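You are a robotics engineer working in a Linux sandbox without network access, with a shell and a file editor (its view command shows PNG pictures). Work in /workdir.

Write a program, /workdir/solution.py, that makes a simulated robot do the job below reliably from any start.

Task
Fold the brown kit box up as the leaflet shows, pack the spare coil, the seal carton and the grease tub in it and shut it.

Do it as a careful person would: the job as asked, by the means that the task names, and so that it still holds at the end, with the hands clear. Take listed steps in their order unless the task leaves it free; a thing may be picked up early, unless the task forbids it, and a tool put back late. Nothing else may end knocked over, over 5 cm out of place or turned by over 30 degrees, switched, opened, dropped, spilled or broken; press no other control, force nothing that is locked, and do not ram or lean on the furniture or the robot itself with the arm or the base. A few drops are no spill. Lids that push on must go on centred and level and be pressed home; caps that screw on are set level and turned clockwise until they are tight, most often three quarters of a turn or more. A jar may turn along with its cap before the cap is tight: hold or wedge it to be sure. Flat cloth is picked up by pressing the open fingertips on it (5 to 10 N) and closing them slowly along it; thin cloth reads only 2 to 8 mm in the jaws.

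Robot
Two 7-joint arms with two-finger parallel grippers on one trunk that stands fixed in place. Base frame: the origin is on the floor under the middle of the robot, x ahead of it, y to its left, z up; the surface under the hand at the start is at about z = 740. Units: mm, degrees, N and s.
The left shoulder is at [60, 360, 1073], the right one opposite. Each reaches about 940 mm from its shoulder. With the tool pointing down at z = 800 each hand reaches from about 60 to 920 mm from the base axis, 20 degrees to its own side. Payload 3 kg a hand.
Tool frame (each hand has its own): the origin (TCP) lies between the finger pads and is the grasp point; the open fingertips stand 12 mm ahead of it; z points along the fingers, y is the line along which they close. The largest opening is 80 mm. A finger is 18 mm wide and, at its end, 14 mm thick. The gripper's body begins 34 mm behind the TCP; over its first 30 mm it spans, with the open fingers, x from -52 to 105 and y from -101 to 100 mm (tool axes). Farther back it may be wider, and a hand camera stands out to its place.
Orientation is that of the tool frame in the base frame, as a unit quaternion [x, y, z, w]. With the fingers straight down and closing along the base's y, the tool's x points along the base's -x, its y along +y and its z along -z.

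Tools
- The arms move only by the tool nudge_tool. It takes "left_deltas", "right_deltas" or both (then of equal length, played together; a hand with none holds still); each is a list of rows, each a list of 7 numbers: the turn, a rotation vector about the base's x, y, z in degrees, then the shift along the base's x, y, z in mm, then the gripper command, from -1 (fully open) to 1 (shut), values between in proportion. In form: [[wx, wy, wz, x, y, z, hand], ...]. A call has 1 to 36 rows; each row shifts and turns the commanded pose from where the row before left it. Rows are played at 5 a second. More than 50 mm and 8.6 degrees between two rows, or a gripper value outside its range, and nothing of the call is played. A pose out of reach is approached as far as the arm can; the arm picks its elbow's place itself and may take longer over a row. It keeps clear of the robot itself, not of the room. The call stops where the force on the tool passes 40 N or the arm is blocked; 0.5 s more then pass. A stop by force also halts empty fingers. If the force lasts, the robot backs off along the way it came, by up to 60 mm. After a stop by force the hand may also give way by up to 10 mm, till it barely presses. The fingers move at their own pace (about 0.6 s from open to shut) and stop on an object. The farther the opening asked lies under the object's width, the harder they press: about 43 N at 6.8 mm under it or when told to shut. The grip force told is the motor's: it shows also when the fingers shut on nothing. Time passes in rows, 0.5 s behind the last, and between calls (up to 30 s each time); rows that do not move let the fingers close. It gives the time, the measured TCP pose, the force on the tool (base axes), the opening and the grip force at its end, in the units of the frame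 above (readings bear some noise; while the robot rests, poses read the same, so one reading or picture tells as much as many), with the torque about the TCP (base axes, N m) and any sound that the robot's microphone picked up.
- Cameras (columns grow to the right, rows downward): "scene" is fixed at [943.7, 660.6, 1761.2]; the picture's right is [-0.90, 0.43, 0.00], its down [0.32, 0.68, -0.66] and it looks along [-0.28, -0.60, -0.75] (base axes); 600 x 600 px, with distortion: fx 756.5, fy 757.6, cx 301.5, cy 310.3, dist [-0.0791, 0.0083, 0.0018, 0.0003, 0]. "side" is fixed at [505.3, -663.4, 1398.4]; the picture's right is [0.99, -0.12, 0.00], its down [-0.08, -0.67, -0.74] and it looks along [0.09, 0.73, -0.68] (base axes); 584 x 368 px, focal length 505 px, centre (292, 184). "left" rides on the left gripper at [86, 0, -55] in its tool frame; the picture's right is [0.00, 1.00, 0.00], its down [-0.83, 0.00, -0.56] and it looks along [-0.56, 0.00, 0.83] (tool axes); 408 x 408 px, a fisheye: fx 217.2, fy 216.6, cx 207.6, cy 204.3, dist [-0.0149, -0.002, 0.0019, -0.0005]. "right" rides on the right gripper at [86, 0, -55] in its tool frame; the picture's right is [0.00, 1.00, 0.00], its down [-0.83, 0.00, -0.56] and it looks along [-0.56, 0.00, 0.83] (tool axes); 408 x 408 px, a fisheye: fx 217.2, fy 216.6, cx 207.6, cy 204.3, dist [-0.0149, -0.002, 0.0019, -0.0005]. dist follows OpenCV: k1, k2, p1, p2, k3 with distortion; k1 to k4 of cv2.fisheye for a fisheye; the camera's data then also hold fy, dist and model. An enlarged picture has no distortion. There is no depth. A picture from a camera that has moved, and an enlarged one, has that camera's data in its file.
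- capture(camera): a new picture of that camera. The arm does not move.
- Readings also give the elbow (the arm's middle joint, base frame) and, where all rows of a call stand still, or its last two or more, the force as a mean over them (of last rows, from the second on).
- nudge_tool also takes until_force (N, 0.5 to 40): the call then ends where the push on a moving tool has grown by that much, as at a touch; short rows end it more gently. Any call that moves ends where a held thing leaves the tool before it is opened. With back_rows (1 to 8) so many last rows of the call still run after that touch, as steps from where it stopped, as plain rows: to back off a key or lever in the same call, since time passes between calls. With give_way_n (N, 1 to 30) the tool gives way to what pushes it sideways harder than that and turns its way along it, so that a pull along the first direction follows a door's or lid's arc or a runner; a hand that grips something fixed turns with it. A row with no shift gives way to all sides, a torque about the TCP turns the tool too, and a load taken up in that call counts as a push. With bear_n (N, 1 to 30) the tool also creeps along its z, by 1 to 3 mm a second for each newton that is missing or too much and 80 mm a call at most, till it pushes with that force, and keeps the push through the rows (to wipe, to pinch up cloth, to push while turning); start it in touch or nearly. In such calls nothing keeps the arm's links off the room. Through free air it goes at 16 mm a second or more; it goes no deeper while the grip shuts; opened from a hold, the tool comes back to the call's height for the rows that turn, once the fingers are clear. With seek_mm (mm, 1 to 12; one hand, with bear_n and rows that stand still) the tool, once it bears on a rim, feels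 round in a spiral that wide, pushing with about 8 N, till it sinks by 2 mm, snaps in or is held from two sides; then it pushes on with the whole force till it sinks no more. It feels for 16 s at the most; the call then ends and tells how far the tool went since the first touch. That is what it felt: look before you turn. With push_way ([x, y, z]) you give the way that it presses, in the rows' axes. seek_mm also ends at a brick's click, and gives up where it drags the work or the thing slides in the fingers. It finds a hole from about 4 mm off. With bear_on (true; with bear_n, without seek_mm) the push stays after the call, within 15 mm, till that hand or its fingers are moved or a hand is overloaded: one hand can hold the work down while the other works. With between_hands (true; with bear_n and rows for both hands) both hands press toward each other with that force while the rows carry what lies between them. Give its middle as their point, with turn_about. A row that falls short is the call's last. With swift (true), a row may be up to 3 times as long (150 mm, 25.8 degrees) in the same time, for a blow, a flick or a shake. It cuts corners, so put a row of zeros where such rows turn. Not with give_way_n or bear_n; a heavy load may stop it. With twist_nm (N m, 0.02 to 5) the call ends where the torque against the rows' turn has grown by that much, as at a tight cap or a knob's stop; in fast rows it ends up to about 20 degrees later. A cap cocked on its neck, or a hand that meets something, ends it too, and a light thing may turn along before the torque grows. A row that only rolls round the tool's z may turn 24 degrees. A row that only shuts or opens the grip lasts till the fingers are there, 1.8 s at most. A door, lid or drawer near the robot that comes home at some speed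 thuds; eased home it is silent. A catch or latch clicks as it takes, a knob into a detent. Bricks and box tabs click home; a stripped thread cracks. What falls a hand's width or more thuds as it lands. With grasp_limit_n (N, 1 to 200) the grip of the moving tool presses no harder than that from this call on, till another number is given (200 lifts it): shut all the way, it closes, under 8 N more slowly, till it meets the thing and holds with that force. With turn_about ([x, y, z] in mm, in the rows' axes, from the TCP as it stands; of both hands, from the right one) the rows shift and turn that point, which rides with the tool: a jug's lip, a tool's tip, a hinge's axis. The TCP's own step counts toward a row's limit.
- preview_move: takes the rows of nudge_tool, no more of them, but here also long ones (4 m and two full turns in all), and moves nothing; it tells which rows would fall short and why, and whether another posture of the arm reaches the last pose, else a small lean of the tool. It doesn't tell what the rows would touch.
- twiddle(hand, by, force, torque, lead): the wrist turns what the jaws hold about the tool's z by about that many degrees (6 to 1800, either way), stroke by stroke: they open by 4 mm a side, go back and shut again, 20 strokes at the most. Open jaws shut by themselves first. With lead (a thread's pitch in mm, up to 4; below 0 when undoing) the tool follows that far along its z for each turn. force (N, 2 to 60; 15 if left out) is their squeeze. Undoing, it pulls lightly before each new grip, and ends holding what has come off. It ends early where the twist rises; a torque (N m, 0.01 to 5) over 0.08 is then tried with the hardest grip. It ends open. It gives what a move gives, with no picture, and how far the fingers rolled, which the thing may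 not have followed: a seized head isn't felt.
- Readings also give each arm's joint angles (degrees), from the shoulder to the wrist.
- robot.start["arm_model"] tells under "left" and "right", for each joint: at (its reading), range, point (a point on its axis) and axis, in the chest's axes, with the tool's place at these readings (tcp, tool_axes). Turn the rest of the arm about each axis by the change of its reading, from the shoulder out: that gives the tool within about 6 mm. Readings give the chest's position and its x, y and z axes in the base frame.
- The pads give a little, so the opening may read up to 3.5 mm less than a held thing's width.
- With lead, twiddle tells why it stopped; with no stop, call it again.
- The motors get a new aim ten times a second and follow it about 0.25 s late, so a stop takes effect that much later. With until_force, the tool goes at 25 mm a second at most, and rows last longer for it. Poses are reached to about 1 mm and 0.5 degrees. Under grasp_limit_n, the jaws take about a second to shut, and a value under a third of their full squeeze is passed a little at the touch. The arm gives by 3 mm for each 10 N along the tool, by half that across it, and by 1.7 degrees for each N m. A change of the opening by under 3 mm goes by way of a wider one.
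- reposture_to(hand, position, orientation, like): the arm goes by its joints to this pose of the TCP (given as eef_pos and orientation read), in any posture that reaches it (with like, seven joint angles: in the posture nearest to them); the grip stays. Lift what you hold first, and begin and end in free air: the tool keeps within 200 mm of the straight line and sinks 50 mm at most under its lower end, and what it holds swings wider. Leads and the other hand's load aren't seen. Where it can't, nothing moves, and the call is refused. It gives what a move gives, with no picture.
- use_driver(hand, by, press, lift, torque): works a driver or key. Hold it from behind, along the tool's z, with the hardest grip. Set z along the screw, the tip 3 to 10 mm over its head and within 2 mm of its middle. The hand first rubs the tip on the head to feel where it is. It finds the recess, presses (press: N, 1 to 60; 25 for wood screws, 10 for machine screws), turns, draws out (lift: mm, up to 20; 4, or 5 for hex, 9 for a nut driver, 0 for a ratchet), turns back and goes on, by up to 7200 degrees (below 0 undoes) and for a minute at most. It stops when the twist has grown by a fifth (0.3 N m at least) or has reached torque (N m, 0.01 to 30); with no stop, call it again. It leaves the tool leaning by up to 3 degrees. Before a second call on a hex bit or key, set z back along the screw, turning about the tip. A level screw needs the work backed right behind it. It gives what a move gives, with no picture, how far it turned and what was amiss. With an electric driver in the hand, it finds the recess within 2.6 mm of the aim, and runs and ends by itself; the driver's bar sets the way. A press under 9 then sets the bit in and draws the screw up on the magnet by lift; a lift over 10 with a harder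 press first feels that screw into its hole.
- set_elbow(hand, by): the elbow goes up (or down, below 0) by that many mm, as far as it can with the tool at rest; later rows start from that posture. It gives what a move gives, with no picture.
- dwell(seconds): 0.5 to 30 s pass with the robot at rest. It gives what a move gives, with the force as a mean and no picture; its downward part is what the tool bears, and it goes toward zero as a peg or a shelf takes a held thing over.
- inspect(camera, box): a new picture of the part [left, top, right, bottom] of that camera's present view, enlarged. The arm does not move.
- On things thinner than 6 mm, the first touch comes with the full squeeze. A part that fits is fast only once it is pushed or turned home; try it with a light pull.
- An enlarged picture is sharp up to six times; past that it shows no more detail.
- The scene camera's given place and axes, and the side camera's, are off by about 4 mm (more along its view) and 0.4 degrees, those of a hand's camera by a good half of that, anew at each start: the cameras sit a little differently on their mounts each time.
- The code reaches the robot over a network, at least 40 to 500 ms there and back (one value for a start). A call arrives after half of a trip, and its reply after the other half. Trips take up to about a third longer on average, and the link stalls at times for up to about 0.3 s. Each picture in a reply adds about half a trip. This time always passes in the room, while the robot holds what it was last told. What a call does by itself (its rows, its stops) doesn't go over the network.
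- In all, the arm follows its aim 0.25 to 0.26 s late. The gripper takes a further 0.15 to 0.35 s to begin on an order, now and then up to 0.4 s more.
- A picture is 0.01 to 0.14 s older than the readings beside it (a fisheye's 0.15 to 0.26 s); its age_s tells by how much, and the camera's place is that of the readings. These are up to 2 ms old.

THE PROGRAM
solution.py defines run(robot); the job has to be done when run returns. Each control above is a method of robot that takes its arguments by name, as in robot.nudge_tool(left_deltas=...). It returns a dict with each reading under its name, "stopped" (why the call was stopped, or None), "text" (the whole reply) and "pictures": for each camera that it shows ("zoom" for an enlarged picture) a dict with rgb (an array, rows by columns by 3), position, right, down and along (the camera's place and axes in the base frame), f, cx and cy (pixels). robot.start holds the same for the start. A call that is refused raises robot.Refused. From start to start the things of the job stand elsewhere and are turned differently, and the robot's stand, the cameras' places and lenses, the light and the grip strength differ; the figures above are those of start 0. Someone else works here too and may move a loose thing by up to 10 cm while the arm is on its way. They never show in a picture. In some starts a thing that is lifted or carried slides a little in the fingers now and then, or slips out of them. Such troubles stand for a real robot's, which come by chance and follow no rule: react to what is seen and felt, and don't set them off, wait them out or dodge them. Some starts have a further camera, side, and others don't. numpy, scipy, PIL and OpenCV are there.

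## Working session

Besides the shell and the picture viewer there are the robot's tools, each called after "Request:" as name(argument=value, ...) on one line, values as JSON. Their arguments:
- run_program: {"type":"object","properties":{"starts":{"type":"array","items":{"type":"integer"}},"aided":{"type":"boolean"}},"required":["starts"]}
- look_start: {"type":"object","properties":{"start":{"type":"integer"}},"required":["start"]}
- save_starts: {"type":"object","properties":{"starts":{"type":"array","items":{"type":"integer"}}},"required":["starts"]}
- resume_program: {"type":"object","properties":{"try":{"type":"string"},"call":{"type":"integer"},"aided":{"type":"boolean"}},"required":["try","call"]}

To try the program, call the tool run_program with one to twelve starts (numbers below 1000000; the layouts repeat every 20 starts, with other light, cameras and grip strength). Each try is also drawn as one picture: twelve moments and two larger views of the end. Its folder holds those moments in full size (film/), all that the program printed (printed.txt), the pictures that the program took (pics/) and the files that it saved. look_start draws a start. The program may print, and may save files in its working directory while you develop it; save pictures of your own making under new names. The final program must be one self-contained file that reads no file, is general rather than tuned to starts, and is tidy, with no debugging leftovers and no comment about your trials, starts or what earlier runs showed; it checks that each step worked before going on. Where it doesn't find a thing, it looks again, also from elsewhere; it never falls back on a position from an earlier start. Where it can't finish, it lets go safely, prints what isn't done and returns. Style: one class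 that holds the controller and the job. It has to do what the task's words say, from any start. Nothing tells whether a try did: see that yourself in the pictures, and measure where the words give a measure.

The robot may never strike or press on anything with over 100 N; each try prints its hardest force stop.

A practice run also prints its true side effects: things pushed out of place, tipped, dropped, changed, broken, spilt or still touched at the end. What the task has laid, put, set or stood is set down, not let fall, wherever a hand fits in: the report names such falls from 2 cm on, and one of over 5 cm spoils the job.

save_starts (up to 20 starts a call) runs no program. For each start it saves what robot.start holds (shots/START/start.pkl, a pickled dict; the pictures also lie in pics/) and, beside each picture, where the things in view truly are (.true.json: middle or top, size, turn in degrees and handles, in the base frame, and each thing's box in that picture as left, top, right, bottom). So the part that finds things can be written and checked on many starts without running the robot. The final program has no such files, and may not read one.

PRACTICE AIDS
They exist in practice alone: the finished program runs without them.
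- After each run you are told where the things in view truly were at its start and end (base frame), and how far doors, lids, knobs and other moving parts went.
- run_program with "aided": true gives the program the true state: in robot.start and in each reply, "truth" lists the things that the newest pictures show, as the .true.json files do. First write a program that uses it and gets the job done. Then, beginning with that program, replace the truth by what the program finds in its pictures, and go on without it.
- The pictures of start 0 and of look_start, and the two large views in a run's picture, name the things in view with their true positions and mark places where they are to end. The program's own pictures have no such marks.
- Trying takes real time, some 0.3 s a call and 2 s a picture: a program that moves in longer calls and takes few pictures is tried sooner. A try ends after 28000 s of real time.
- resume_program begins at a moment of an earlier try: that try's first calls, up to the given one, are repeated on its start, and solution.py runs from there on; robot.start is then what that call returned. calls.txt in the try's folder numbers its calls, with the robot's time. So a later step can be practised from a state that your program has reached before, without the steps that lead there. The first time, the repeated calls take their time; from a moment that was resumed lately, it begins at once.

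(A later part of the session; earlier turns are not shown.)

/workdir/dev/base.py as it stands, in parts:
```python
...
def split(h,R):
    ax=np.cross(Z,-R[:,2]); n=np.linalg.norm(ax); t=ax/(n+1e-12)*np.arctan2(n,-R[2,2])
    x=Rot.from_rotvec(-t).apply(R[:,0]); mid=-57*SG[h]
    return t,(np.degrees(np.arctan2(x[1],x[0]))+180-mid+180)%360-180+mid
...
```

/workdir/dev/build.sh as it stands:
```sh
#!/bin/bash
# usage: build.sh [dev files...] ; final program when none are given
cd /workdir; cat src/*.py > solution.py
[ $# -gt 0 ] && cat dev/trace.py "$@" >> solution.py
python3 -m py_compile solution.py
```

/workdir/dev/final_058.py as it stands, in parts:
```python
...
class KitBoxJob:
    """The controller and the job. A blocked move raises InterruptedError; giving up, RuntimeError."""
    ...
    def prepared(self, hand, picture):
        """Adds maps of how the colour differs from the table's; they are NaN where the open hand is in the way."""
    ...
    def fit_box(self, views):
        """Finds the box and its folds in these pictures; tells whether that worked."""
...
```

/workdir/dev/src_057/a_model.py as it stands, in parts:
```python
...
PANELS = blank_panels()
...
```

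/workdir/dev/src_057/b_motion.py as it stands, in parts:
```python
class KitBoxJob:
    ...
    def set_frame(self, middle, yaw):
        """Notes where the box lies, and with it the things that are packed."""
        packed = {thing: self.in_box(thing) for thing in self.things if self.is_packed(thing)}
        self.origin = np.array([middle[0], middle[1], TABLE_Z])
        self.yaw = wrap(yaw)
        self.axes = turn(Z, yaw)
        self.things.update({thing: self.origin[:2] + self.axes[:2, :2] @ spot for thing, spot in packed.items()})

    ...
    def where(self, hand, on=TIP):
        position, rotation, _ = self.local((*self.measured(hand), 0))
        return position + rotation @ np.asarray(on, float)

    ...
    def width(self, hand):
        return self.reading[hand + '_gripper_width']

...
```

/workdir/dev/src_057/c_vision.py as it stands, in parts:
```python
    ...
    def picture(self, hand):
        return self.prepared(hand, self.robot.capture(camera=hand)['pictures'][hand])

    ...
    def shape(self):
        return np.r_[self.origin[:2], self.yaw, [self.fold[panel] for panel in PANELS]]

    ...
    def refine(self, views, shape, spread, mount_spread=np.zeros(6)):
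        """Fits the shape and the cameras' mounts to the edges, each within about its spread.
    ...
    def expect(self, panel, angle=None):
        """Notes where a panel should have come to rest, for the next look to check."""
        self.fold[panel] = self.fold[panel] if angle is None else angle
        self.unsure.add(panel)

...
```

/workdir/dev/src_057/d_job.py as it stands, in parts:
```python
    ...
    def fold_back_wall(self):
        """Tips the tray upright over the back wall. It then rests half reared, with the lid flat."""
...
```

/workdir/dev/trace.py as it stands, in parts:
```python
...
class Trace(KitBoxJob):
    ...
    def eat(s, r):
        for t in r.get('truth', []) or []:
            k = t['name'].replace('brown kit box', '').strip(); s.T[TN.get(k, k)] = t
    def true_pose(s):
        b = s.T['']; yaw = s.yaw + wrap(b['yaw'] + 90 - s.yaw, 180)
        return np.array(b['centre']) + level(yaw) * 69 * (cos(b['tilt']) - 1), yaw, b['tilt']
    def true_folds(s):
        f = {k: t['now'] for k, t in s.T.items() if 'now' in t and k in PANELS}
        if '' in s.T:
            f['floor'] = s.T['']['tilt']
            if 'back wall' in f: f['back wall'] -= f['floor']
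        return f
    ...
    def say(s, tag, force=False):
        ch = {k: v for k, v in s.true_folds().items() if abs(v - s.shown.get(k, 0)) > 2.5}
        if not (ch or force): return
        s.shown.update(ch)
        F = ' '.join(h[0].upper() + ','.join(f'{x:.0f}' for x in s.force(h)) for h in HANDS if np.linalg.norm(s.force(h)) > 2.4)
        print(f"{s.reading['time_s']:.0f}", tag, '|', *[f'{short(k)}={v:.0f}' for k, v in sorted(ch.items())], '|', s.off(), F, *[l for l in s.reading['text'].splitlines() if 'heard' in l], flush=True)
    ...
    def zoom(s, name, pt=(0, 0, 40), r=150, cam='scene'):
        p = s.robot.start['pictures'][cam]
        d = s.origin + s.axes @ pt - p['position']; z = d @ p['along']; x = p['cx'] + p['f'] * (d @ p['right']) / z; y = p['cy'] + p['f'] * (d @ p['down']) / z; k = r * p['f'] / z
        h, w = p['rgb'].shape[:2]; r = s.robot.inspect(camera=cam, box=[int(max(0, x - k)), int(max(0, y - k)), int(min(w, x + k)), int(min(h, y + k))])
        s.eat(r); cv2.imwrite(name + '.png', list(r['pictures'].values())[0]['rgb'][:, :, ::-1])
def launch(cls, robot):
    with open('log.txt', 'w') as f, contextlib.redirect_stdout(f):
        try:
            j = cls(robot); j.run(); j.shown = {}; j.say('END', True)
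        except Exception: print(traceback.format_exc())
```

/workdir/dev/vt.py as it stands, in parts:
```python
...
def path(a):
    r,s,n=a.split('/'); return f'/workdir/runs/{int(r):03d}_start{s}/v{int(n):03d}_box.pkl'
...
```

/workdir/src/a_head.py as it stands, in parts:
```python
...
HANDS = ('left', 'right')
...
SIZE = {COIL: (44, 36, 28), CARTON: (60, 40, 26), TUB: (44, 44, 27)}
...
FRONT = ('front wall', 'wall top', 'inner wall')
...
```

View /workdir/runs/058_start376/film.png

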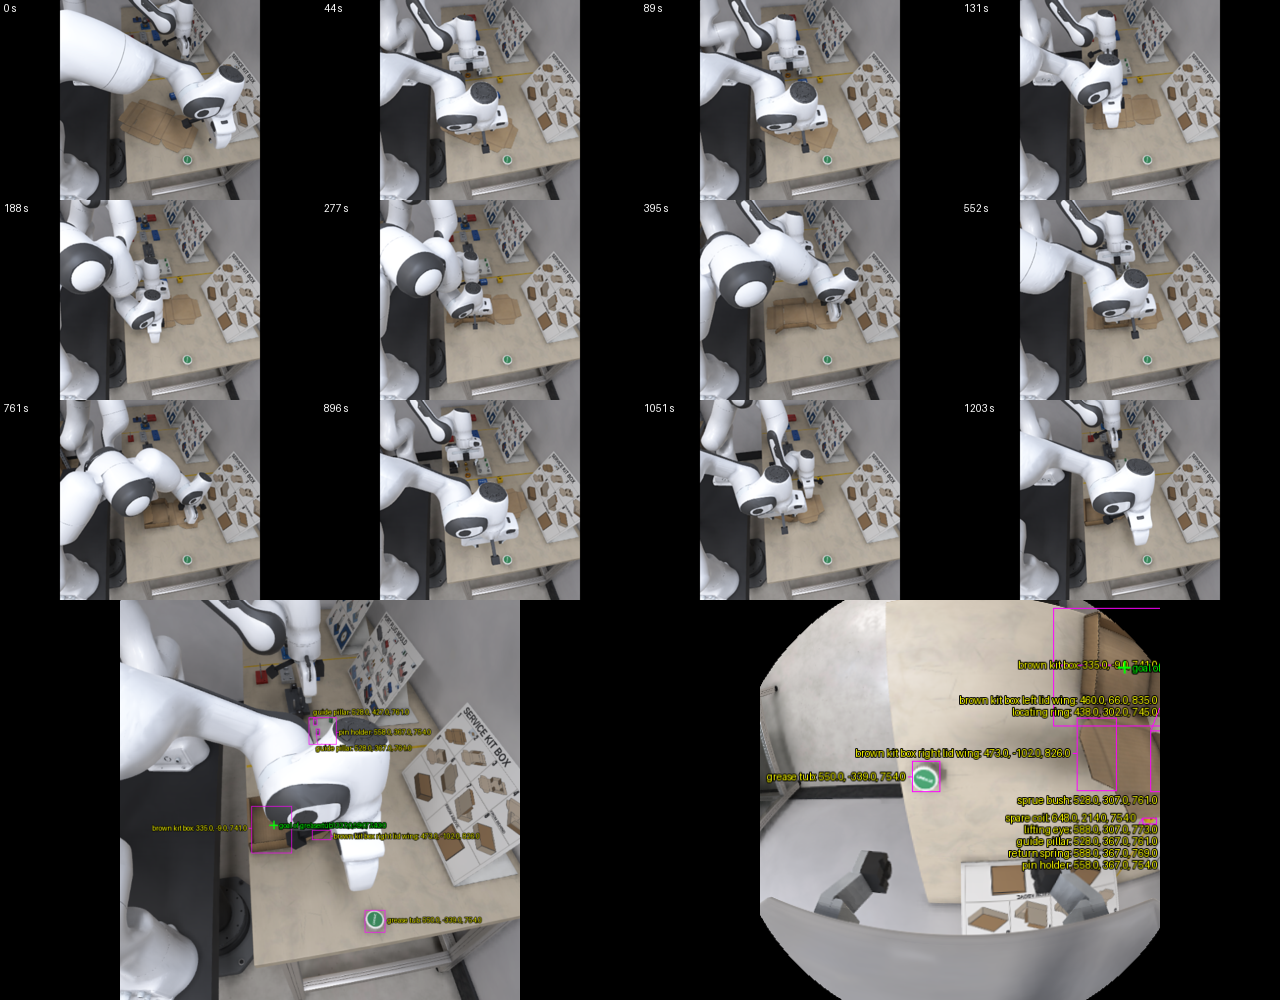

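```bash
cd /workdir; ls runs/058_start376/pics/*.png | tail -24 | xargs -n1 basename | tr '\n' ' '; cat dev/pm.py; python3 - <<'E'
import glob,cv2,numpy as np
p=sorted(glob.glob('runs/058_start376/pics/*.png'))[-15:]
t=[]
for f in p:
    im=cv2.resize(cv2.imread(f)[40:330,50:360],(372,348)); cv2.putText(im,f.split('/')[-1],(4,20),0,.6,(0,0,255),2); t.append(im)
while len(t)%4: t.append(0*t[0])
cv2.imwrite('/tmp/m.png',np.vstack([np.hstack(t[i:i+4]) for i in range(0,len(t),4)]))
E
```

```text
243_right.png 253_right.png 265_left.png 266_right.png 320_left.png 321_right.png 349_left.png 350_right.png 365_left.png 406_left.png 407_right.png 423_left.png 424_right.png 440_left.png 441_right.png 458_left.png 459_right.png 476_left.png 477_right.png 511_left.png 522_left.png 523_right.png 540_left.png 541_right.png import pickle,sys,numpy as np,cv2
# usage: pm.py cols file[:idx]...
cols=int(sys.argv[1]); ims=[]
for a in sys.argv[2:]:
    f,_,i=a.partition(':'); d=pickle.load(open(f,'rb'))
    for k,p in enumerate(d['pics']):
        if i and k!=int(i): continue
        im=p['rgb'][:,:,::-1].copy(); cv2.putText(im,f.split('start')[-1][:-4]+p['hand'][0],(5,15),0,.5,(0,0,255),1); ims.append(im)
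while len(ims)%cols: ims.append(0*ims[0])
cv2.imwrite('/tmp/m.png',np.vstack([np.hstack(ims[i:i+cols]) for i in range(0,len(ims),cols)]))
```

View /tmp/m.png

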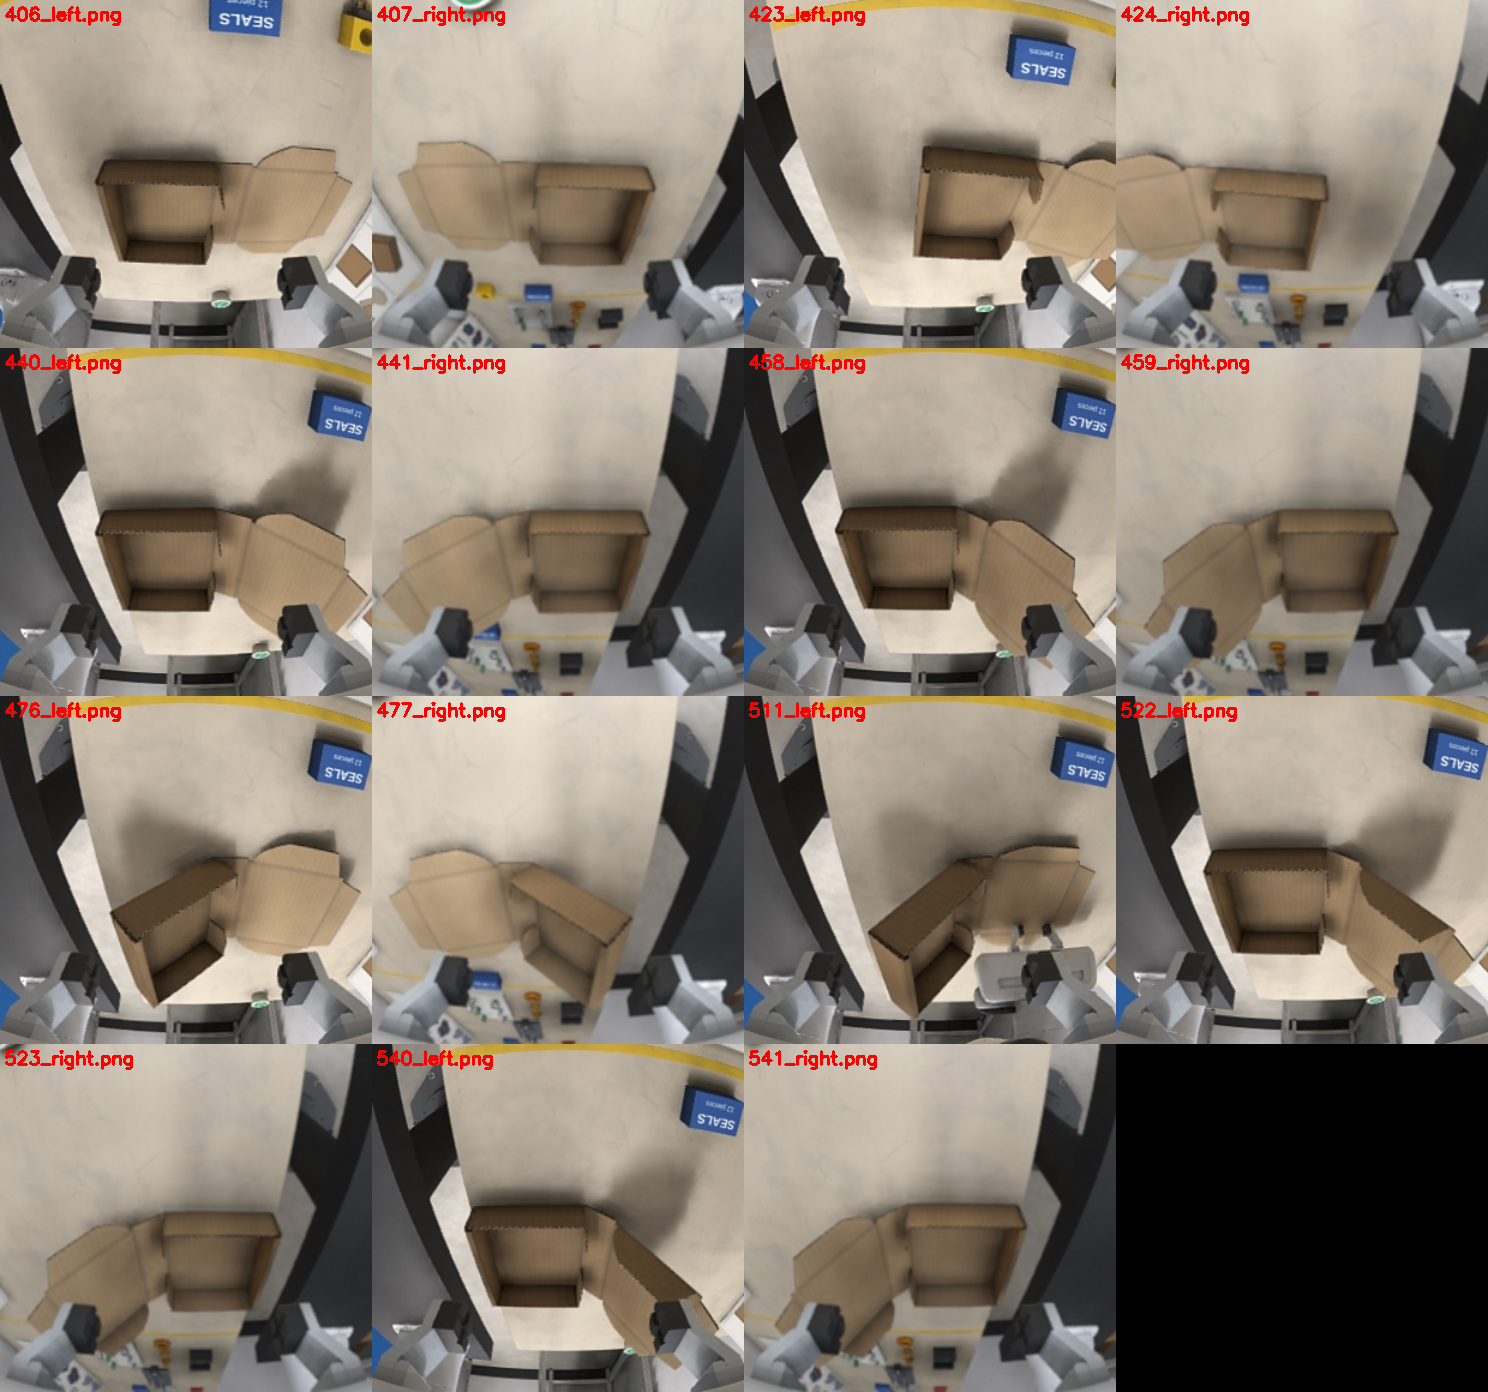

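```bash
cd /workdir; cat dev/trace.py; sed -n '356,374p' runs/058_start376/calls.txt; ls dev; ls runs/058_start376/pics | head -150 | tr '\n' ' ' | sed 's/[0-9]*_[a-z]*.json//g'
```

```text
# ======================= dev harness
import os, re, sys, pickle, traceback, contextlib
np.set_printoptions(precision=1, suppress=True, linewidth=200)
START = int(os.getcwd().split('start')[-1]) if 'start' in os.getcwd() else 0
TN = {'lid flap': 'flap', 'left lid wing': 'left wing', 'right lid wing': 'right wing'}
def short(k): return 'fl' if k == 'floor' else ''.join(w[0] for w in k.split())
class Trace(KitBoxJob):
    verbose = False; most_fails = 9
    def __init__(s, robot):
        s.T = {}; s.shown = {}; s.n = 0; s.fails = 0; s.seen = Counter()
        super().__init__(robot); s.eat(robot.start)
    def eat(s, r):
        for t in r.get('truth', []) or []:
            k = t['name'].replace('brown kit box', '').strip(); s.T[TN.get(k, k)] = t
    def true_pose(s):
        b = s.T['']; yaw = s.yaw + wrap(b['yaw'] + 90 - s.yaw, 180)
        return np.array(b['centre']) + level(yaw) * 69 * (cos(b['tilt']) - 1), yaw, b['tilt']
    def true_folds(s):
        f = {k: t['now'] for k, t in s.T.items() if 'now' in t and k in PANELS}
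        if '' in s.T:
            f['floor'] = s.T['']['tilt']
            if 'back wall' in f: f['back wall'] -= f['floor']
        return f
    def off(s):
        if '' not in s.T: return ''
        c, yaw, tilt = s.true_pose(); d = s.axes.T @ (c - s.origin); return f'd{d[0]:.0f},{d[1]:.0f},{wrap(yaw - s.yaw):.0f}'
    def say(s, tag, force=False):
        ch = {k: v for k, v in s.true_folds().items() if abs(v - s.shown.get(k, 0)) > 2.5}
        if not (ch or force): return
        s.shown.update(ch)
        F = ' '.join(h[0].upper() + ','.join(f'{x:.0f}' for x in s.force(h)) for h in HANDS if np.linalg.norm(s.force(h)) > 2.4)
        print(f"{s.reading['time_s']:.0f}", tag, '|', *[f'{short(k)}={v:.0f}' for k, v in sorted(ch.items())], '|', s.off(), F, *[l for l in s.reading['text'].splitlines() if 'heard' in l], flush=True)
    def caller(s):
        f = sys._getframe(2)
        while f.f_code.co_name in ('go', 'grip', 'travel', 'move', 'rise', 'creep', 'pinch', 'park', 'wait', 'views_from', 'margin'): f = f.f_back
        return f'{f.f_code.co_name}:{f.f_lineno}'
    def swivel(s, h):
        m = s.robot.start['arm_model'][h]; R = np.eye(3); t = np.zeros(3); P = []; A = []
        for at, p, x, a in zip(m['at'], m['point'], m['axis'], s.reading[h + '_joint angles']):
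            p = R @ p + t; x = R @ x; P.append(p); A.append(x); D = turn(x, a - at); R = D @ R; t = D @ (t - p) + p
        w = P[4] + A[4] * (A[4] @ (P[5] - P[4])); sh = P[0] + A[0] * (A[0] @ (P[1] - P[0])); d = (w - sh) / np.linalg.norm(w - sh)
        side = np.cross(Z, d); side /= np.linalg.norm(side); e = P[3] - sh
        return SIDE[h] * np.degrees(np.arctan2(e @ side, e @ np.cross(d, side)))
    def arms(s): return 'sw' + ','.join(f'{s.swivel(h):.0f}' for h in HANDS)
    def margin(s, goals):
        if len(goals) > 1 or max(s.where(h)[2] for h in HANDS) > 140: return
        h, = goals; d = s.measured(OTHER[h])[0] - s.measured(h)[0]; d[2] = 0
        if np.linalg.norm(d) > 330: return
        if np.linalg.norm(s.where(h) - s.probed) < 12: return
        s.probed = s.where(h); d *= 4 / np.linalg.norm(d); out = []
        for w in (d, (0, -4 * SIDE[h], 0), (0, 0, 4)):
            t = s.robot.preview_move(**{h + '_deltas': [[0, 0, 0, *map(float, w), 0]] * 6})['text']
            m = re.search(r'row (\d+): [a-z ]*other arm', t); out.append(4 * int(m[1]) if m else 99)
        if min(out) < 99: print(f"{s.reading['time_s']:.0f} ~g", s.caller(), h, out, s.where(h).round(), s.arms(), flush=True)
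    probed = 0
    def move(s, goals, **kw):
        try: ok = super().move(goals, **kw)
        except InterruptedError as e:
            s.eat(s.reading); s.say('!m ' + s.caller() + ' ' + str(e)[:170].replace('the force on the tool passed its limit', 'F') + ' '.join(l[60:170] for l in s.reading['text'].splitlines() if 'out of reach' in l) + ' '.join(str(s.where(h).round()) for h in goals) + s.arms(), True); raise
        s.eat(s.reading); s.say(s.caller(), 'heard' in s.reading['text'] or s.verbose); s.margin(goals); return ok
    def attempt(s, action):
        name = next(s.to_do())[0]; s.seen[name] += 1
        if s.seen[name] > 1 and 'straight' not in name:
            s.fails += 1
            if s.fails > s.most_fails: raise RuntimeError('too many')
        s.say('## ' + name + (' AGAIN' if s.seen[name] > 1 else '') + f' @{s.origin[0]:.0f},{s.origin[1]:.0f},{s.yaw:.0f} ' + s.arms(), True)
        def act():
            try: action()
            except InterruptedError as e:
                if not str(e).startswith(('stopped', 'out of')): s.say('!! ' + str(e)[:60] + f" w={s.width('left')},{s.width('right')}", True)
                raise
        super().attempt(act)
    def picture(s, hand):
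        r = s.robot.capture(camera=hand); s.eat(r); return s.prepared(hand, r['pictures'][hand])
    def keep(s, kind, views, **more):
        s.n += 1; keys = ('position', 'right', 'down', 'along', 'f', 'cx', 'cy', 'fy', 'dist', 'rgb', 'hand')
        pickle.dump(dict(kind=kind, pics=[{k: v[k] for k in keys} for v in views], T=dict(s.T), true=s.true_folds(), pose=s.true_pose() if '' in s.T else None, origin=s.origin, yaw=s.yaw, fold=dict(s.fold), unsure=set(s.unsure), things=dict(s.things), mount=dict(s.mount), colour=dict(s.table_colour), limits=s.limits, **more), open(f'v{s.n:03d}_{kind}.pkl', 'wb'))
    def fit_box(s, views):
        s.keep('box', views); uns = set(s.unsure); ok = super().fit_box(views); t = s.true_folds()
        s.share = s.refine(views, s.shape(), np.r_[.01, np.zeros(len(PANELS) + 2)])[0]
        bad = [p for p in t if abs(t[p] - s.fold[p]) > 11 + 4 * (p == 'wall top') and (p in uns or len(views) > 1)]
        print(f"{s.reading['time_s']:.0f} {'?v' if bad or not ok else '  '} v{s.n} n{len(views)} {s.share:.2f}", s.off(), *[f"{short(p)}={s.fold[p]:.0f}" + (f'/{t[p]:.0f}' if p in t else '') for p in PANELS if p in uns or p in bad], flush=True)
        return ok
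    def find_thing(s, view, thing, over=False):
        r = super().find_thing(view, thing, over)
        if sys._getframe(1).f_code.co_name == 'sight':
            s.keep('thing', [view], thing=thing); t = s.T.get(thing)
            print(f"{s.reading['time_s']:.0f}    v{s.n}", thing, over, r and (r[0], round(r[1])), t and (t['centre'], t['yaw'], t['tilt']), flush=True)
        return r
    def roomiest_grip(s, thing, yaw):
        r = super().roomiest_grip(thing, yaw)
        if r[0] < 3: print('!! gap', thing, np.round(r))
        return r
    def touch_down(s, hand):
        r = super().touch_down(hand); print('!! touch' if r > 21 else 'touch', round(r, 1), round(s.width(hand), 1)); return r
    def reset_arm(s, hand):
        a = s.elbow_aside(hand), s.swivel(hand); super().reset_arm(hand); print('reset', hand, np.round(a), round(s.swivel(hand)))
    def calibrate(s): super().calibrate(); print('mounts', *s.mount.values(), s.limits)
    def zoom(s, name, pt=(0, 0, 40), r=150, cam='scene'):
        p = s.robot.start['pictures'][cam]
        d = s.origin + s.axes @ pt - p['position']; z = d @ p['along']; x = p['cx'] + p['f'] * (d @ p['right']) / z; y = p['cy'] + p['f'] * (d @ p['down']) / z; k = r * p['f'] / z
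        h, w = p['rgb'].shape[:2]; r = s.robot.inspect(camera=cam, box=[int(max(0, x - k)), int(max(0, y - k)), int(min(w, x + k)), int(min(h, y + k))])
        s.eat(r); cv2.imwrite(name + '.png', list(r['pictures'].values())[0]['rgb'][:, :, ::-1])
def launch(cls, robot):
    with open('log.txt', 'w') as f, contextlib.redirect_stdout(f):
        try:
            j = cls(robot); j.run(); j.shown = {}; j.say('END', True)
        except Exception: print(traceback.format_exc())
356 842.3 s nudge_tool
357 842.6 s capture
358 843.2 s capture
359 846.5 s nudge_tool
360 848.6 s nudge_tool
361 850.9 s nudge_tool
362 852.6 s nudge_tool
363 855.5 s nudge_tool
364 858.2 s nudge_tool
365 861.9 s nudge_tool
366 868.1 s nudge_tool
367 870.8 s nudge_tool
368 873.1 s nudge_tool
369 875.2 s nudge_tool
370 878.9 s reposture_to
371 882.3 s reposture_to
372 886.2 s nudge_tool
373 886.6 s capture
374 887.1 s capture
base.py
binj.sh
build.sh
cam.py
e.py
e1.py
e2.py
fails.sh
final_056.py
final_058.py
fk.py
last.py
late.py
log.sh
lv.py
mk.sh
mont.py
over.py
pm.py
pv.py
reg.py
src_046
src_047
src_050
src_052
src_056
src_057
steps.py
stub.py
sub.py
t1.py
t2.py
trace.py
tt.py
vb.py
vc.py
ve.py
ve2.py
vi.py
vo.py
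vo2.py
vs.py
vt.py
 000_left.png  000_right.png  000_scene.png  000_side.png  002_left.png  003_right.png  008_left.png  010_left.png  024_left.png  025_right.png  029_left.png  032_left.png  046_left.png  047_right.png  064_left.png  065_right.png  068_left.png  069_right.png  071_left.png  073_right.png  075_left.png  076_right.png  115_right.png  127_left.png  128_right.png  164_left.png  178_left.png  179_right.png  187_left.png  198_left.png  199_right.png  210_left.png  222_left.png  223_right.png  230_right.png  242_left.png  243_right.png  253_right.png  265_left.png  266_right.png  320_left.png  321_right.png  349_left.png  350_right.png  365_left.png  406_left.png  407_right.png  423_left.png  424_right.png  440_left.png  441_right.png  458_left.png  459_right.png  476_left.png  477_right.png  511_left.png  522_left.png  523_right.png  540_left.png  541_right.png 
```

```bash
cd /workdir; head -50 dev/late.py dev/e1.py dev/e2.py dev/binj.sh
```

```text
==> dev/late.py <==
def reared(pose,a):
    p,R,w=pose; c=np.array([69,0,1.4]); return (c+ry(a)@(p-c),ry(a)@R,w)
def fix2(b):
    b.snap('scene','tmp'); T=b.T(); t=T['']; yaw=t['yaw']+90; y0=np.degrees(np.arctan2(b.Q[1,0],b.Q[0,0]))
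    yaw=(yaw-y0+90)%180-90+y0; b.tilt=t['tilt']
    b.frame(np.array(t['centre'])+un(yaw)*69*(cs(t['tilt'])[0]-1),yaw)
J.fix=fix2
def wallgrip(w,z=12): return at((-66,42,z),ori(90),w)
def rear(b,to):
    h='left'; P=wallgrip
    b.mv(h,P(30),step=4,still=1); b.mv(h,P(0),still=5,grasp_limit_n=200); b.show('pinched')
    b.frame(to,0); b.mv(h,P(0),step=8,turn=2,still=2); b.fix(); b.show('moved')
    for k in range(0,88,22):
        b.mv(h,[reared(P(0),a) for a in np.linspace(k,k+22,7)[1:]],still=2); b.show('rear',k+22)
    b.wait(3)
    b.mv(h,[reared(P(0),a) for a in range(84,47,-4)],still=2); b.show('back')
    b.mv(h,reared(P(40),48),still=4); b.show('open')
    b.mv(h,reared(P(40,75),48),step=10); b.mv(h,b.rel(h,60*Z)); b.travel(z=230,left=b.parkpose(h)); b.fix(); b.show('reared')
def edge(R,n):
    """tool point of the closed tips that lies farthest along n"""
    l=R.T@n; return (9*np.clip(l[0]*6,-1,1),13*np.clip(l[1]*6,-1,1),12)
def over(b,h,c,way,L,R,top,hold=5):
    o=un(way); c=np.array([*c,0.]); tip=edge(R,-o); r=L-9
    A=lambda x,z: at(c+x*o+z*Z,R,0,tip)
    b.travel(z=40,**{h:A(L+10,8)})
    b.mv(h,[A(1.4+L*cs(a)[0],max(4,L*cs(a)[1]-9)) for a in range(25,91,5)],step=4); b.show('90')
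    G=lambda a: A(r*cs(a)[0]+1.4*cs(a)[1],1.4+r*cs(a)[1]-1.4*cs(a)[0])
    b.mv(h,[G(a) for a in range(95,top+1,5)],step=4,still=2); b.show(top)
    b.wait(hold)
    b.mv(h,[G(a) for a in range(top-5,65,-10)]+[A(28,28)],step=8); b.show('rel')
def wing(b,h,top):
    g=SG[h]; k=OTHER[h]; c=(198,77.5*g)
    b.lift(h,c,90*g,34,50,0,lambda: b.hold(k,(200,-48*g),ori(-90*g,15,-90*g),40))
    b.mv(h,b.rel(h,[0,25*g,0]),step=5); b.show('rest'); b.fix()
    over(b,h,c,90*g,35,ori(90*g,10,90*g),top)
    b.up(k,170); b.up(h,170); b.travel(z=170,left=b.parkpose('left'),right=b.parkpose('right')); b.fix(); b.show('wing')
def flap(b,top,hold=5):
    h,k='right','left'; c=(240.5,-48)
    b.lift(h,c,0,34,50,-90,lambda: b.hold(k,(178,46),ori(90,15,90),30,28),force=17)
    b.mv(h,b.rel(h,[22,0,0]),step=5); b.show('rest'); b.fix()
    over(b,h,c,0,34,ori(-90,8,-90),top,hold)
    b.up(k,170); b.up(h,170); b.travel(z=170,left=b.parkpose('left'),right=b.parkpose('right')); b.fix(); b.show('flap')
def lower(b):
    h='left'; P=wallgrip; a=b.tilt
    b.travel(z=220,left=reared(P(44,80),a)); b.mv(h,reared(P(44,14),a),step=8,still=1); b.mv(h,reared(P(0,14),a),still=5); b.show('pinched')
    b.mv(h,[reared(P(0,14),x) for x in np.linspace(a,0,14)[1:]],still=2); b.show('down')
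    b.mv(h,P(34,14),still=4); b.up(h,120); b.travel(z=170,left=b.parkpose(h)); b.fix(); b.show('lowered')
def pack(b,items):
    for name,h,uv in (('grease tub','right',(32,-32)),('spare coil','left',(32,36)),('seal carton','left',(-22,0))):
        t=items[name]; p=b.Q.T@(np.array(t['centre'])-b.C); yaw=t['yaw']-np.degrees(np.arctan2(b.Q[1,0],b.Q[0,0])); sx,sy=t['size'][:2]

==> dev/e1.py <==
def side(b,h):
    g=SG[h]; k=OTHER[h]
    b.hold(k,(0,-45*g),ori(-90*g,10,-90*g),50); b.show('hold')
    b.lift(h,(0,81.5*g),90*g,43.5,50,180 if 0 else 0)
    b.mv(h,b.rel(h,[0,25*g,0]),step=5); b.show('rest')
    R=ori(90*g); c=(0,81.5*g)
    b.travel(z=40,**{h:at((0,145*g,8),R)})
    b.mv(h,[b.peg(c,90*g,43.5,a,R) for a in ()]+[at((0,(81.5+9+1.4+43.5*cs(a)[0])*g,max(4,43.5*cs(a)[1]-10)),R) for a in range(25,91,5)],step=4); b.show('90')
    R=ori(90*g,8,90*g)
    for m in (120,140,150):
        b.mv(h,[b.peg(c,90*g,34,a,R) for a in range(95 if m==120 else m-15,m+1,5)],step=4,still=2); b.show(m)
    b.wait(5)
    b.mv(h,[b.peg(c,90*g,34,a,R) for a in range(145,85,-10)]+[at((0,120*g,36),R)],step=8); b.show('rel')
    b.up(k); b.show('up')
def run(robot):
    b=J(robot); b.trueframe(); print(b.C,b.Q)
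    b.park('left','right')
    b.hold('right',(50,0),ori(0+180),78,10); b.show('hold')
    C0,Q0=b.C.copy(),b.Q.copy(); p,R,w=b.now('right')
    b.frame([470,-20],0)
    b.mv('right',(p,R,w),step=8,turn=2); b.show('dragged')
    b.up('right'); b.fix(); b.show('fix'); print(b.C)
    b.park('right')
    side(b,'right'); b.fix()
    b.park('left','right')
    side(b,'left'); b.fix()
    b.park('left','right')
    b.zoom('scene','sides')

==> dev/e2.py <==
import inspect
FAULT = {280: ('roll_front', "rolling(fold) for fold"), 295: ('roll_front', "rolling(fold) for fold"), 
  282: ('roll_front', "pose((-64, 42, 18)"), 289: ('roll_front', "pose((-64, 42, 10)")}
class T2(Trace):
    done = False
    def fold_back_wall(s): raise RuntimeError('enough')
    def go(s, hand, poses, **kw):
        f = sys._getframe(1); r = super().go(hand, poses, **kw)
        if START in FAULT and not s.done and f.f_code.co_name == FAULT[START][0] and FAULT[START][1] in SRC[f.f_lineno - 1]:
            s.done = True; raise InterruptedError('INJECTED')
        return r
SRC = __SRC__
def run(robot): launch(T2, robot)

==> dev/binj.sh <==
#!/bin/bash
cd /workdir; python3 - "$1" <<'P'
import glob,sys
src=''.join(open(f).read() for f in sorted(glob.glob('src/*.py')))
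open('solution.py','w').write(src+open('dev/trace.py').read()+open(sys.argv[1]).read().replace('__SRC__',repr(src.splitlines())))
P
python3 -m py_compile solution.py
```

```bash
cd /workdir; cat > dev/e3.py <<'E'
def adopt(s):
    """Resume: takes the state from the truth."""
    r = s.robot.capture(camera='scene'); s.eat(r)
    for h in HANDS: s.picture(h)
    s.limits = LIMITS
    c, yaw, tilt = s.true_pose(); s.set_frame(c, yaw)
    s.fold.update({p: 90 for p in PANELS if 'side' in p or 'ear' in p or p in FRONT}); s.fold.update(s.true_folds())
    s.clicks = 2
    for t in SIZE:
        if t in s.T: s.things[t] = np.array(s.T[t]['centre'][:2])
LIMITS = {'near': 250, 'right': -400, 'left': 250}
class T3(Trace):
    verbose = True
    def move(s, goals, **kw):
        # split long moves so that the truth shows along the way
        if len(goals) == 1 and isinstance(list(goals.values())[0], list) and sys._getframe(2).f_code.co_name == 'fold_back_wall':
            (h, L), = goals.items()
            for i in range(0, len(L), 3):
                super().move({h: L[i:i + 3]}, **kw); print('   tip', s.where(h).round(), 'w', s.width(h), 'tq', s.reading[h + '_wrist_torque'], s.T[''].get('centre'), flush=True)
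                s.eat(s.robot.capture(camera='scene')); s.say('seen', True)
            return True
        return super().move(goals, **kw)
    def run(s):
        adopt(s); print(s.origin, s.yaw, s.fold)
        s.say('start', True)
        try: s.fold_back_wall()
        except InterruptedError as e: print('X', e, s.reading['text'])
        s.zoom('after')
def run(robot): launch(T3, robot)
E
dev/build.sh dev/e3.py; grep -h mounts runs/057_start336/log.txt
```

```text
mounts [ 0.7 -0.6  3.7 -0.2 -0.3  0. ] [ 2.1 -1.  -0.1 -0.3 -0.1  0. ] {'near': np.float64(254.0), 'right': np.float64(-390.0), 'left': np.float64(254.0)}
```

Request:
resume_program(try="058_start376", call=358, aided=true)

```text
start 376: the program ran to its end; ended at 844 s after 9 calls; force stops 0; side effects: none; picture: runs/059_start376/film.png
truly, at the start (base frame, mm): brown kit box middle [399.0, -71.0, 741.0], turned -125.0 degrees; spare coil middle [670.0, 158.0, 754.0], turned -61.0 degrees; brown kit box inside top [400.0, -72.0, 743.0], turned -125.0 degrees; seal carton middle [581.0, 73.0, 753.0], turned 7.0 degrees; grease tub middle [550.0, -339.0, 754.0], turned 68.0 degrees; lifting eye middle [588.0, 307.0, 773.0], turned -90.0 degrees; sprue bush middle [528.0, 307.0, 761.0], turned -90.0 degrees; return spring middle [588.0, 367.0, 769.0], turned -90.0 degrees; brown kit box lid flap middle [610.0, -218.0, 741.0], turned to 0.0 degrees (shut 90.0, open 0.0); brown kit box right lid wing middle [492.0, -250.0, 741.0], turned to 0.0 degrees (shut 90.0, open 0.0); pin holder middle [558.0, 367.0, 754.0], turned -90.0 degrees; guide pillar middle [528.0, 367.0, 761.0], turned -90.0 degrees; brown kit box lid middle [543.0, -172.0, 741.0], turned to -0.0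 degrees (shut 90.0, open 0.0); return spring middle [588.0, 427.0, 769.0], turned -90.0 degrees; locating ring middle [438.0, 302.0, 745.0], turned 90.0 degrees; guide pillar middle [528.0, 427.0, 761.0], turned -90.0 degrees
truly, at the end (base frame, mm): brown kit box middle [452.0, 11.0, 742.0], turned -88.0 degrees; spare coil middle [647.0, 215.0, 754.0], turned 2.0 degrees; brown kit box inside top [453.0, 11.0, 743.0], turned -88.0 degrees; seal carton middle [528.0, 209.0, 753.0], turned -180.0 degrees; grease tub middle [550.0, -339.0, 754.0], turned 68.0 degrees; brown kit box front wall middle [361.0, 7.0, 742.0], turned to 0.0 degrees (shut 90.0, open 0.0); brown kit box wall top middle [336.0, 7.0, 742.0], turned to -0.0 degrees (shut 90.0, open 0.0); brown kit box left front ear middle [355.0, 110.0, 742.0], turned to 1.0 degrees (shut 90.0, open 0.0); brown kit box inner wall middle [312.0, 6.0, 742.0], turned to 0.0 degrees (shut 90.0, open 0.0); brown kit box left side middle [448.0, 114.0, 742.0], turned to 0.3 degrees (shut 90.0, open 0.0); brown kit box right front ear middle [362.0, -74.0, 763.0], turned to 1.5 degrees (shut 90.0, open 0.0); brown kit box right side middle [455.0, -71.0, 763.0], turned to 88.8 degrees (shut 90.0, open 0.0); brown kit box back wall middle [542.0, 14.0, 742.0], turned to -0.0 degrees (shut 90.0, open 0.0); brown kit box left back ear middle [538.0, 117.0, 742.0], turned to 0.4 degrees (shut 90.0, open 0.0); brown kit box right back ear middle [544.0, -71.0, 763.0], turned to -8.4 degrees (shut 90.0, open 0.0); brown kit box lid middle [628.0, 17.0, 741.0], turned to 0.0 degrees (shut 90.0, open 0.0)
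truly, parts that move: brown kit box lid flap turns from 90 (shut) to 0 (open) degrees: 0 at the start, 0 to 0.1 on the way, 0.1 at the end; brown kit box right lid wing turns from 90 (shut) to 0 (open) degrees: 0 at the start, -0.2 to 0.3 on the way, 0.3 at the end; brown kit box lid turns from 90 (shut) to 0 (open) degrees: -0 at the start, -0.1 to 0.1 on the way, 0 at the end; brown kit box right back ear turns from 90 (shut) to 0 (open) degrees: 0 at the start, -51.3 to 0.2 on the way, -8.4 at the end; brown kit box back wall turns from 90 (shut) to 0 (open) degrees: -0 at the start, -0.1 to 0.1 on the way, -0 at the end; brown kit box right side turns from 90 (shut) to 0 (open) degrees: 0 at the start, 0 to 152.4 on the way, 88.8 at the end; brown kit box left back ear turns from 90 (shut) to 0 (open) degrees: 0 at the start, 0 to 0.5 on the way, 0.4 at the end; brown kit box left side turns from 90 (shut) to 0 (open) degrees: 0 at the start, -0.1 to 3 on the way, 0.3 at the end
```

```bash
cd /workdir; awk '{t=$2; printf "%s:%.1f%s ", $1, t-p, ($4=="nudge_tool"?"":substr($4,1,3)); p=t}' runs/058_start376/calls.txt | tr ' ' '\n' | sed -n '355,425p' | tr '\n' ' '; echo; cat runs/058_start376/pics/423_left.json; cat > /tmp/fit.py <<'E'
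import sys,json,cv2,numpy as np
sys.path.insert(0,'/workdir/dev')
import final_058 as S
D='/workdir/runs/058_start376/pics/'
def load(n,h):
    j=json.load(open(f'{D}{n:03d}_{h}.json')); 
    p={k:(np.array(v) if isinstance(v,list) else v) for k,v in j.items()}
    p['rgb']=cv2.imread(f'{D}{n:03d}_{h}.png')[:,:,::-1].copy(); return p
class R: pass
r=R(); r.start={h+k:v for h in S.HANDS for k,v in (('_eef_pos',[0,0,0]),('_orientation',[0,1,0,0]),('_force',[0,0,0]))}
j=S.KitBoxJob(r)
j.prepared('left',load(2,'left')); j.prepared('right',load(3,'right'))
j.set_frame((440,0),0); j.fold.update({p:90 for p in S.PANELS if 'side' in p or 'ear' in p or p in S.FRONT})
for n in (406,423,440,458,476,522,540):
    v=[j.prepared('left',load(n,'left')),j.prepared('right',load(n+1,'right'))]
    j.unsure={'floor','back wall','lid','left back ear','left wing'}
    ok=j.fit_box(v); print(n,ok,j.origin[:2].round(),round(j.yaw,1),{k:round(x) for k,x in j.fold.items()})
E
python3 /tmp/fit.py
```

```text
355:2.1 356:2.7 357:0.3cap 358:0.6cap 359:3.3 360:2.1 361:2.3 362:1.7 363:2.9 364:2.7 365:3.7 366:6.2 367:2.7 368:2.3 369:2.1 370:3.7rep 371:3.4rep 372:3.9 373:0.4cap 374:0.5cap 375:9.0 376:1.7 377:1.7 378:2.8 379:2.5 380:4.7 381:6.1 382:3.8dwe 383:3.5 384:3.1 385:2.3 386:2.3 387:2.0 388:4.3 389:0.4cap 390:0.5cap 391:4.8rep 392:1.9 393:3.4 394:1.7 395:2.9 396:2.4 397:2.9 398:6.3 399:3.9dwe 400:3.5 401:3.1 402:2.2 403:2.3 404:2.1 405:4.3 406:0.3cap 407:0.6cap 408:4.5rep 409:1.9 410:3.4 411:1.7 412:2.9 413:2.4 414:3.1 415:6.1 416:3.9dwe 417:3.4 418:3.1 419:2.3 420:2.3 421:2.1 422:4.2 423:0.4cap 424:0.6cap 425:4.5rep 
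{"position": [425.7, 259.1, 990.1], "right": [1.0, -0.0023, -0.0003], "down": [-0.0015, -0.7183, 0.6957], "along": [-0.0018, -0.6957, -0.7183], "f": 217.2, "cx": 207.6, "cy": 204.3, "fy": 216.6, "dist": [-0.0149, -0.002, 0.0019, -0.0005], "model": "fisheye", "age_s": 0.198}406 True [441. -45.] -1.9 {'floor': 0, 'front wall': 94, 'wall top': 90, 'inner wall': 90, 'back wall': -1, 'lid': 1, 'flap': 0, 'left side': 96, 'left front ear': 88, 'left back ear': 70, 'left wing': 5, 'right side': 98, 'right front ear': 86, 'right back ear': 86, 'right wing': 0}
423 True [474.   9.] -6.3 {'floor': 0, 'front wall': 94, 'wall top': 90, 'inner wall': 90, 'back wall': 4, 'lid': 15, 'flap': 0, 'left side': 97, 'left front ear': 88, 'left back ear': 72, 'left wing': 5, 'right side': 99, 'right front ear': 87, 'right back ear': 86, 'right wing': 0}
440 True [339.  -5.] 0.4 {'floor': 0, 'front wall': 95, 'wall top': 91, 'inner wall': 90, 'back wall': 21, 'lid': 20, 'flap': 0, 'left side': 97, 'left front ear': 86, 'left back ear': 75, 'left wing': 5, 'right side': 99, 'right front ear': 87, 'right back ear': 84, 'right wing': 0}
458 True [334.  -5.] 0.3 {'floor': 0, 'front wall': 95, 'wall top': 91, 'inner wall': 90, 'back wall': 36, 'lid': 19, 'flap': 0, 'left side': 98, 'left front ear': 86, 'left back ear': 77, 'left wing': 6, 'right side': 99, 'right front ear': 87, 'right back ear': 85, 'right wing': 0}
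476 True [337.  -3.] 0.1 {'floor': 40, 'front wall': 92, 'wall top': 91, 'inner wall': 90, 'back wall': -2, 'lid': 14, 'flap': 0, 'left side': 98, 'left front ear': 88, 'left back ear': 81, 'left wing': 6, 'right side': 101, 'right front ear': 88, 'right back ear': 85, 'right wing': 1}
522 True [333.  -5.] 0.2 {'floor': 0, 'front wall': 96, 'wall top': 91, 'inner wall': 90, 'back wall': 34, 'lid': 15, 'flap': 0, 'left side': 97, 'left front ear': 88, 'left back ear': 70, 'left wing': 23, 'right side': 99, 'right front ear': 89, 'right back ear': 84, 'right wing': 1}
540 True [334.  -7.] 0.2 {'floor': 0, 'front wall': 95, 'wall top': 92, 'inner wall': 90, 'back wall': 40, 'lid': 17, 'flap': 0, 'left side': 98, 'left front ear': 87, 'left back ear': 77, 'left wing': 26, 'right side': 99, 'right front ear': 88, 'right back ear': 85, 'right wing': 1}
```

```bash
cd /workdir; cat > /tmp/fit2.py <<'E'
exec(open('/tmp/fit.py').read().split("j.set_frame((440,0),0)")[0])
P=lambda *a:[j.prepared(h,load(n,h)) for n,h in a]
j.fit_box(P((68,'left'),(69,'right'))); print(j.origin,j.yaw)
share,_,m=j.refine(P((71,'left'),(73,'right'),(75,'left'),(76,'right')),j.shape(),np.r_[30,30,10,np.zeros(len(S.PANELS))],np.repeat((2.5,.3),3)); j.mount=m; print(share,m)
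def look(n,**e):
    for k,a in e.items(): j.expect(k.replace('_',' '),a)
    ok=j.fit_box(P((n,'left'),(n+1,'right'))); print(n,ok,j.origin[:2].round(),round(j.yaw,1),{''.join(w[0] for w in k.split()):round(x) for k,x in j.fold.items()})
look(127,right_side=91,right_back_ear=-30,right_front_ear=-30)
look(178,left_side=91)
look(198,left_back_ear=85)
look(222,left_front_ear=85)
look(242,right_back_ear=85)
look(265,right_front_ear=85)
look(320,front_wall=10,wall_top=10,inner_wall=0)
look(349,front_wall=10,wall_top=10,inner_wall=0)
look(406,front_wall=90,wall_top=90,inner_wall=90,left_front_ear=90,right_front_ear=90)
t=[]
for n,h in ((178,'left'),(179,'right'),(198,'left'),(199,'right'),(406,'left'),(407,'right'),(423,'left'),(424,'right')):
    im=cv2.resize(cv2.imread(f'{D}{n:03d}_{h}.png')[150:290,120:310],None,fx=2.1,fy=2.1,interpolation=cv2.INTER_CUBIC); cv2.putText(im,str(n),(4,20),0,.6,(0,0,255),2); t.append(im)
cv2.imwrite('/tmp/m.png',np.vstack([np.hstack(t[i:i+4]) for i in range(0,len(t),4)]))
E
python3 /tmp/fit2.py; awk '{t=$2; printf "%s:%.1f%s ", $1, t-p, ($4=="nudge_tool"?"":substr($4,1,3)); p=t}' runs/058_start376/calls.txt | tr ' ' '\n' | sed -n '88,100p;131,147p' | tr '\n' ' '; echo; grep -h " v[0-9]* n2" runs/05[0-7]_*/log.txt | grep -o "[lr]be=[-0-9]*/[-0-9]*" | awk -F'[=/]' '$3>40{print $2"/"$3}' | sort | uniq -c | sort -k2 -n | awk '{printf "%s×%s ", $2,$1}'
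```

```text
[433.95411853  -9.81221422 740.        ] -4.96274627318644
0.9528392685274302 {'left': array([-0.90619015, -0.86738775,  1.53048927, -0.13053725,  0.13875795,
        0.21502083]), 'right': array([ 3.45581568, -3.35908647, -2.40616225,  0.0797057 , -0.21755079,
       -0.37229204])}
127 True [436.  -9.] -4.8 {'f': 0, 'fw': 0, 'wt': 0, 'iw': 0, 'bw': -1, 'l': 0, 'ls': -2, 'lfe': 0, 'lbe': 0, 'lw': -1, 'rs': 99, 'rfe': -35, 'rbe': -35, 'rw': 0}
178 True [436. -45.] -2.8 {'f': 1, 'fw': 1, 'wt': 0, 'iw': 0, 'bw': -1, 'l': 0, 'ls': 86, 'lfe': 0, 'lbe': 0, 'lw': -1, 'rs': 97, 'rfe': -35, 'rbe': -35, 'rw': 0}
198 True [436. -45.] -2.8 {'f': 1, 'fw': 1, 'wt': 0, 'iw': 0, 'bw': -2, 'l': 0, 'ls': 84, 'lfe': 0, 'lbe': 74, 'lw': -1, 'rs': 97, 'rfe': -35, 'rbe': -35, 'rw': -1}
222 True [435. -45.] -2.9 {'f': 1, 'fw': 1, 'wt': 1, 'iw': 0, 'bw': -2, 'l': 1, 'ls': 84, 'lfe': 80, 'lbe': 75, 'lw': -1, 'rs': 97, 'rfe': -35, 'rbe': -35, 'rw': -1}
242 True [435. -46.] -2.9 {'f': 1, 'fw': 1, 'wt': 0, 'iw': 0, 'bw': -2, 'l': 1, 'ls': 84, 'lfe': 80, 'lbe': 75, 'lw': -1, 'rs': 92, 'rfe': -35, 'rbe': 83, 'rw': -1}
265 True [437. -46.] -3.2 {'f': 1, 'fw': 1, 'wt': 0, 'iw': 0, 'bw': -2, 'l': 1, 'ls': 85, 'lfe': 79, 'lbe': 76, 'lw': -1, 'rs': 92, 'rfe': 87, 'rbe': 83, 'rw': -1}
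320 True [438. -44.] -2.2 {'f': 1, 'fw': 1, 'wt': 12, 'iw': 2, 'bw': -3, 'l': 2, 'ls': 87, 'lfe': 79, 'lbe': 73, 'lw': -1, 'rs': 93, 'rfe': 87, 'rbe': 83, 'rw': -1}
349 True [440. -44.] -2.0 {'f': 1, 'fw': 9, 'wt': 16, 'iw': 4, 'bw': -3, 'l': 2, 'ls': 86, 'lfe': 78, 'lbe': 72, 'lw': -1, 'rs': 92, 'rfe': 87, 'rbe': 84, 'rw': -1}
406 True [441. -48.] -2.2 {'f': 1, 'fw': 92, 'wt': 91, 'iw': 90, 'bw': -3, 'l': 2, 'ls': 94, 'lfe': 83, 'lbe': 74, 'lw': -1, 'rs': 98, 'rfe': 93, 'rbe': 83, 'rw': -1}
88:1.9 89:4.5 90:0.4cap 91:6.3 92:1.8 93:4.3 94:4.4 95:5.9dwe 96:3.1 97:2.3 98:2.5 99:2.4 100:0.4cap 131:1.9 132:4.3 133:0.4cap 134:6.3 135:1.6 136:4.3 137:3.3 138:2.5 139:2.2 140:2.3 141:2.3 142:2.9rep 143:2.6rep 144:3.9 145:0.3cap 146:0.6cap 147:4.6 
43/44×1 47/48×1 81/81×1 81/83×1 81/84×1 82/81×1 82/82×3 82/83×3 83/82×1 83/85×2 83/83×5 83/84×10 84/85×4 84/83×5 84/84×14 85/83×1 85/87×1 85/86×5 85/84×16 85/85×19 86/87×2 86/84×3 86/85×6 86/86×7 87/84×1 87/85×2 87/87×2 87/86×4 88/87×2 
```

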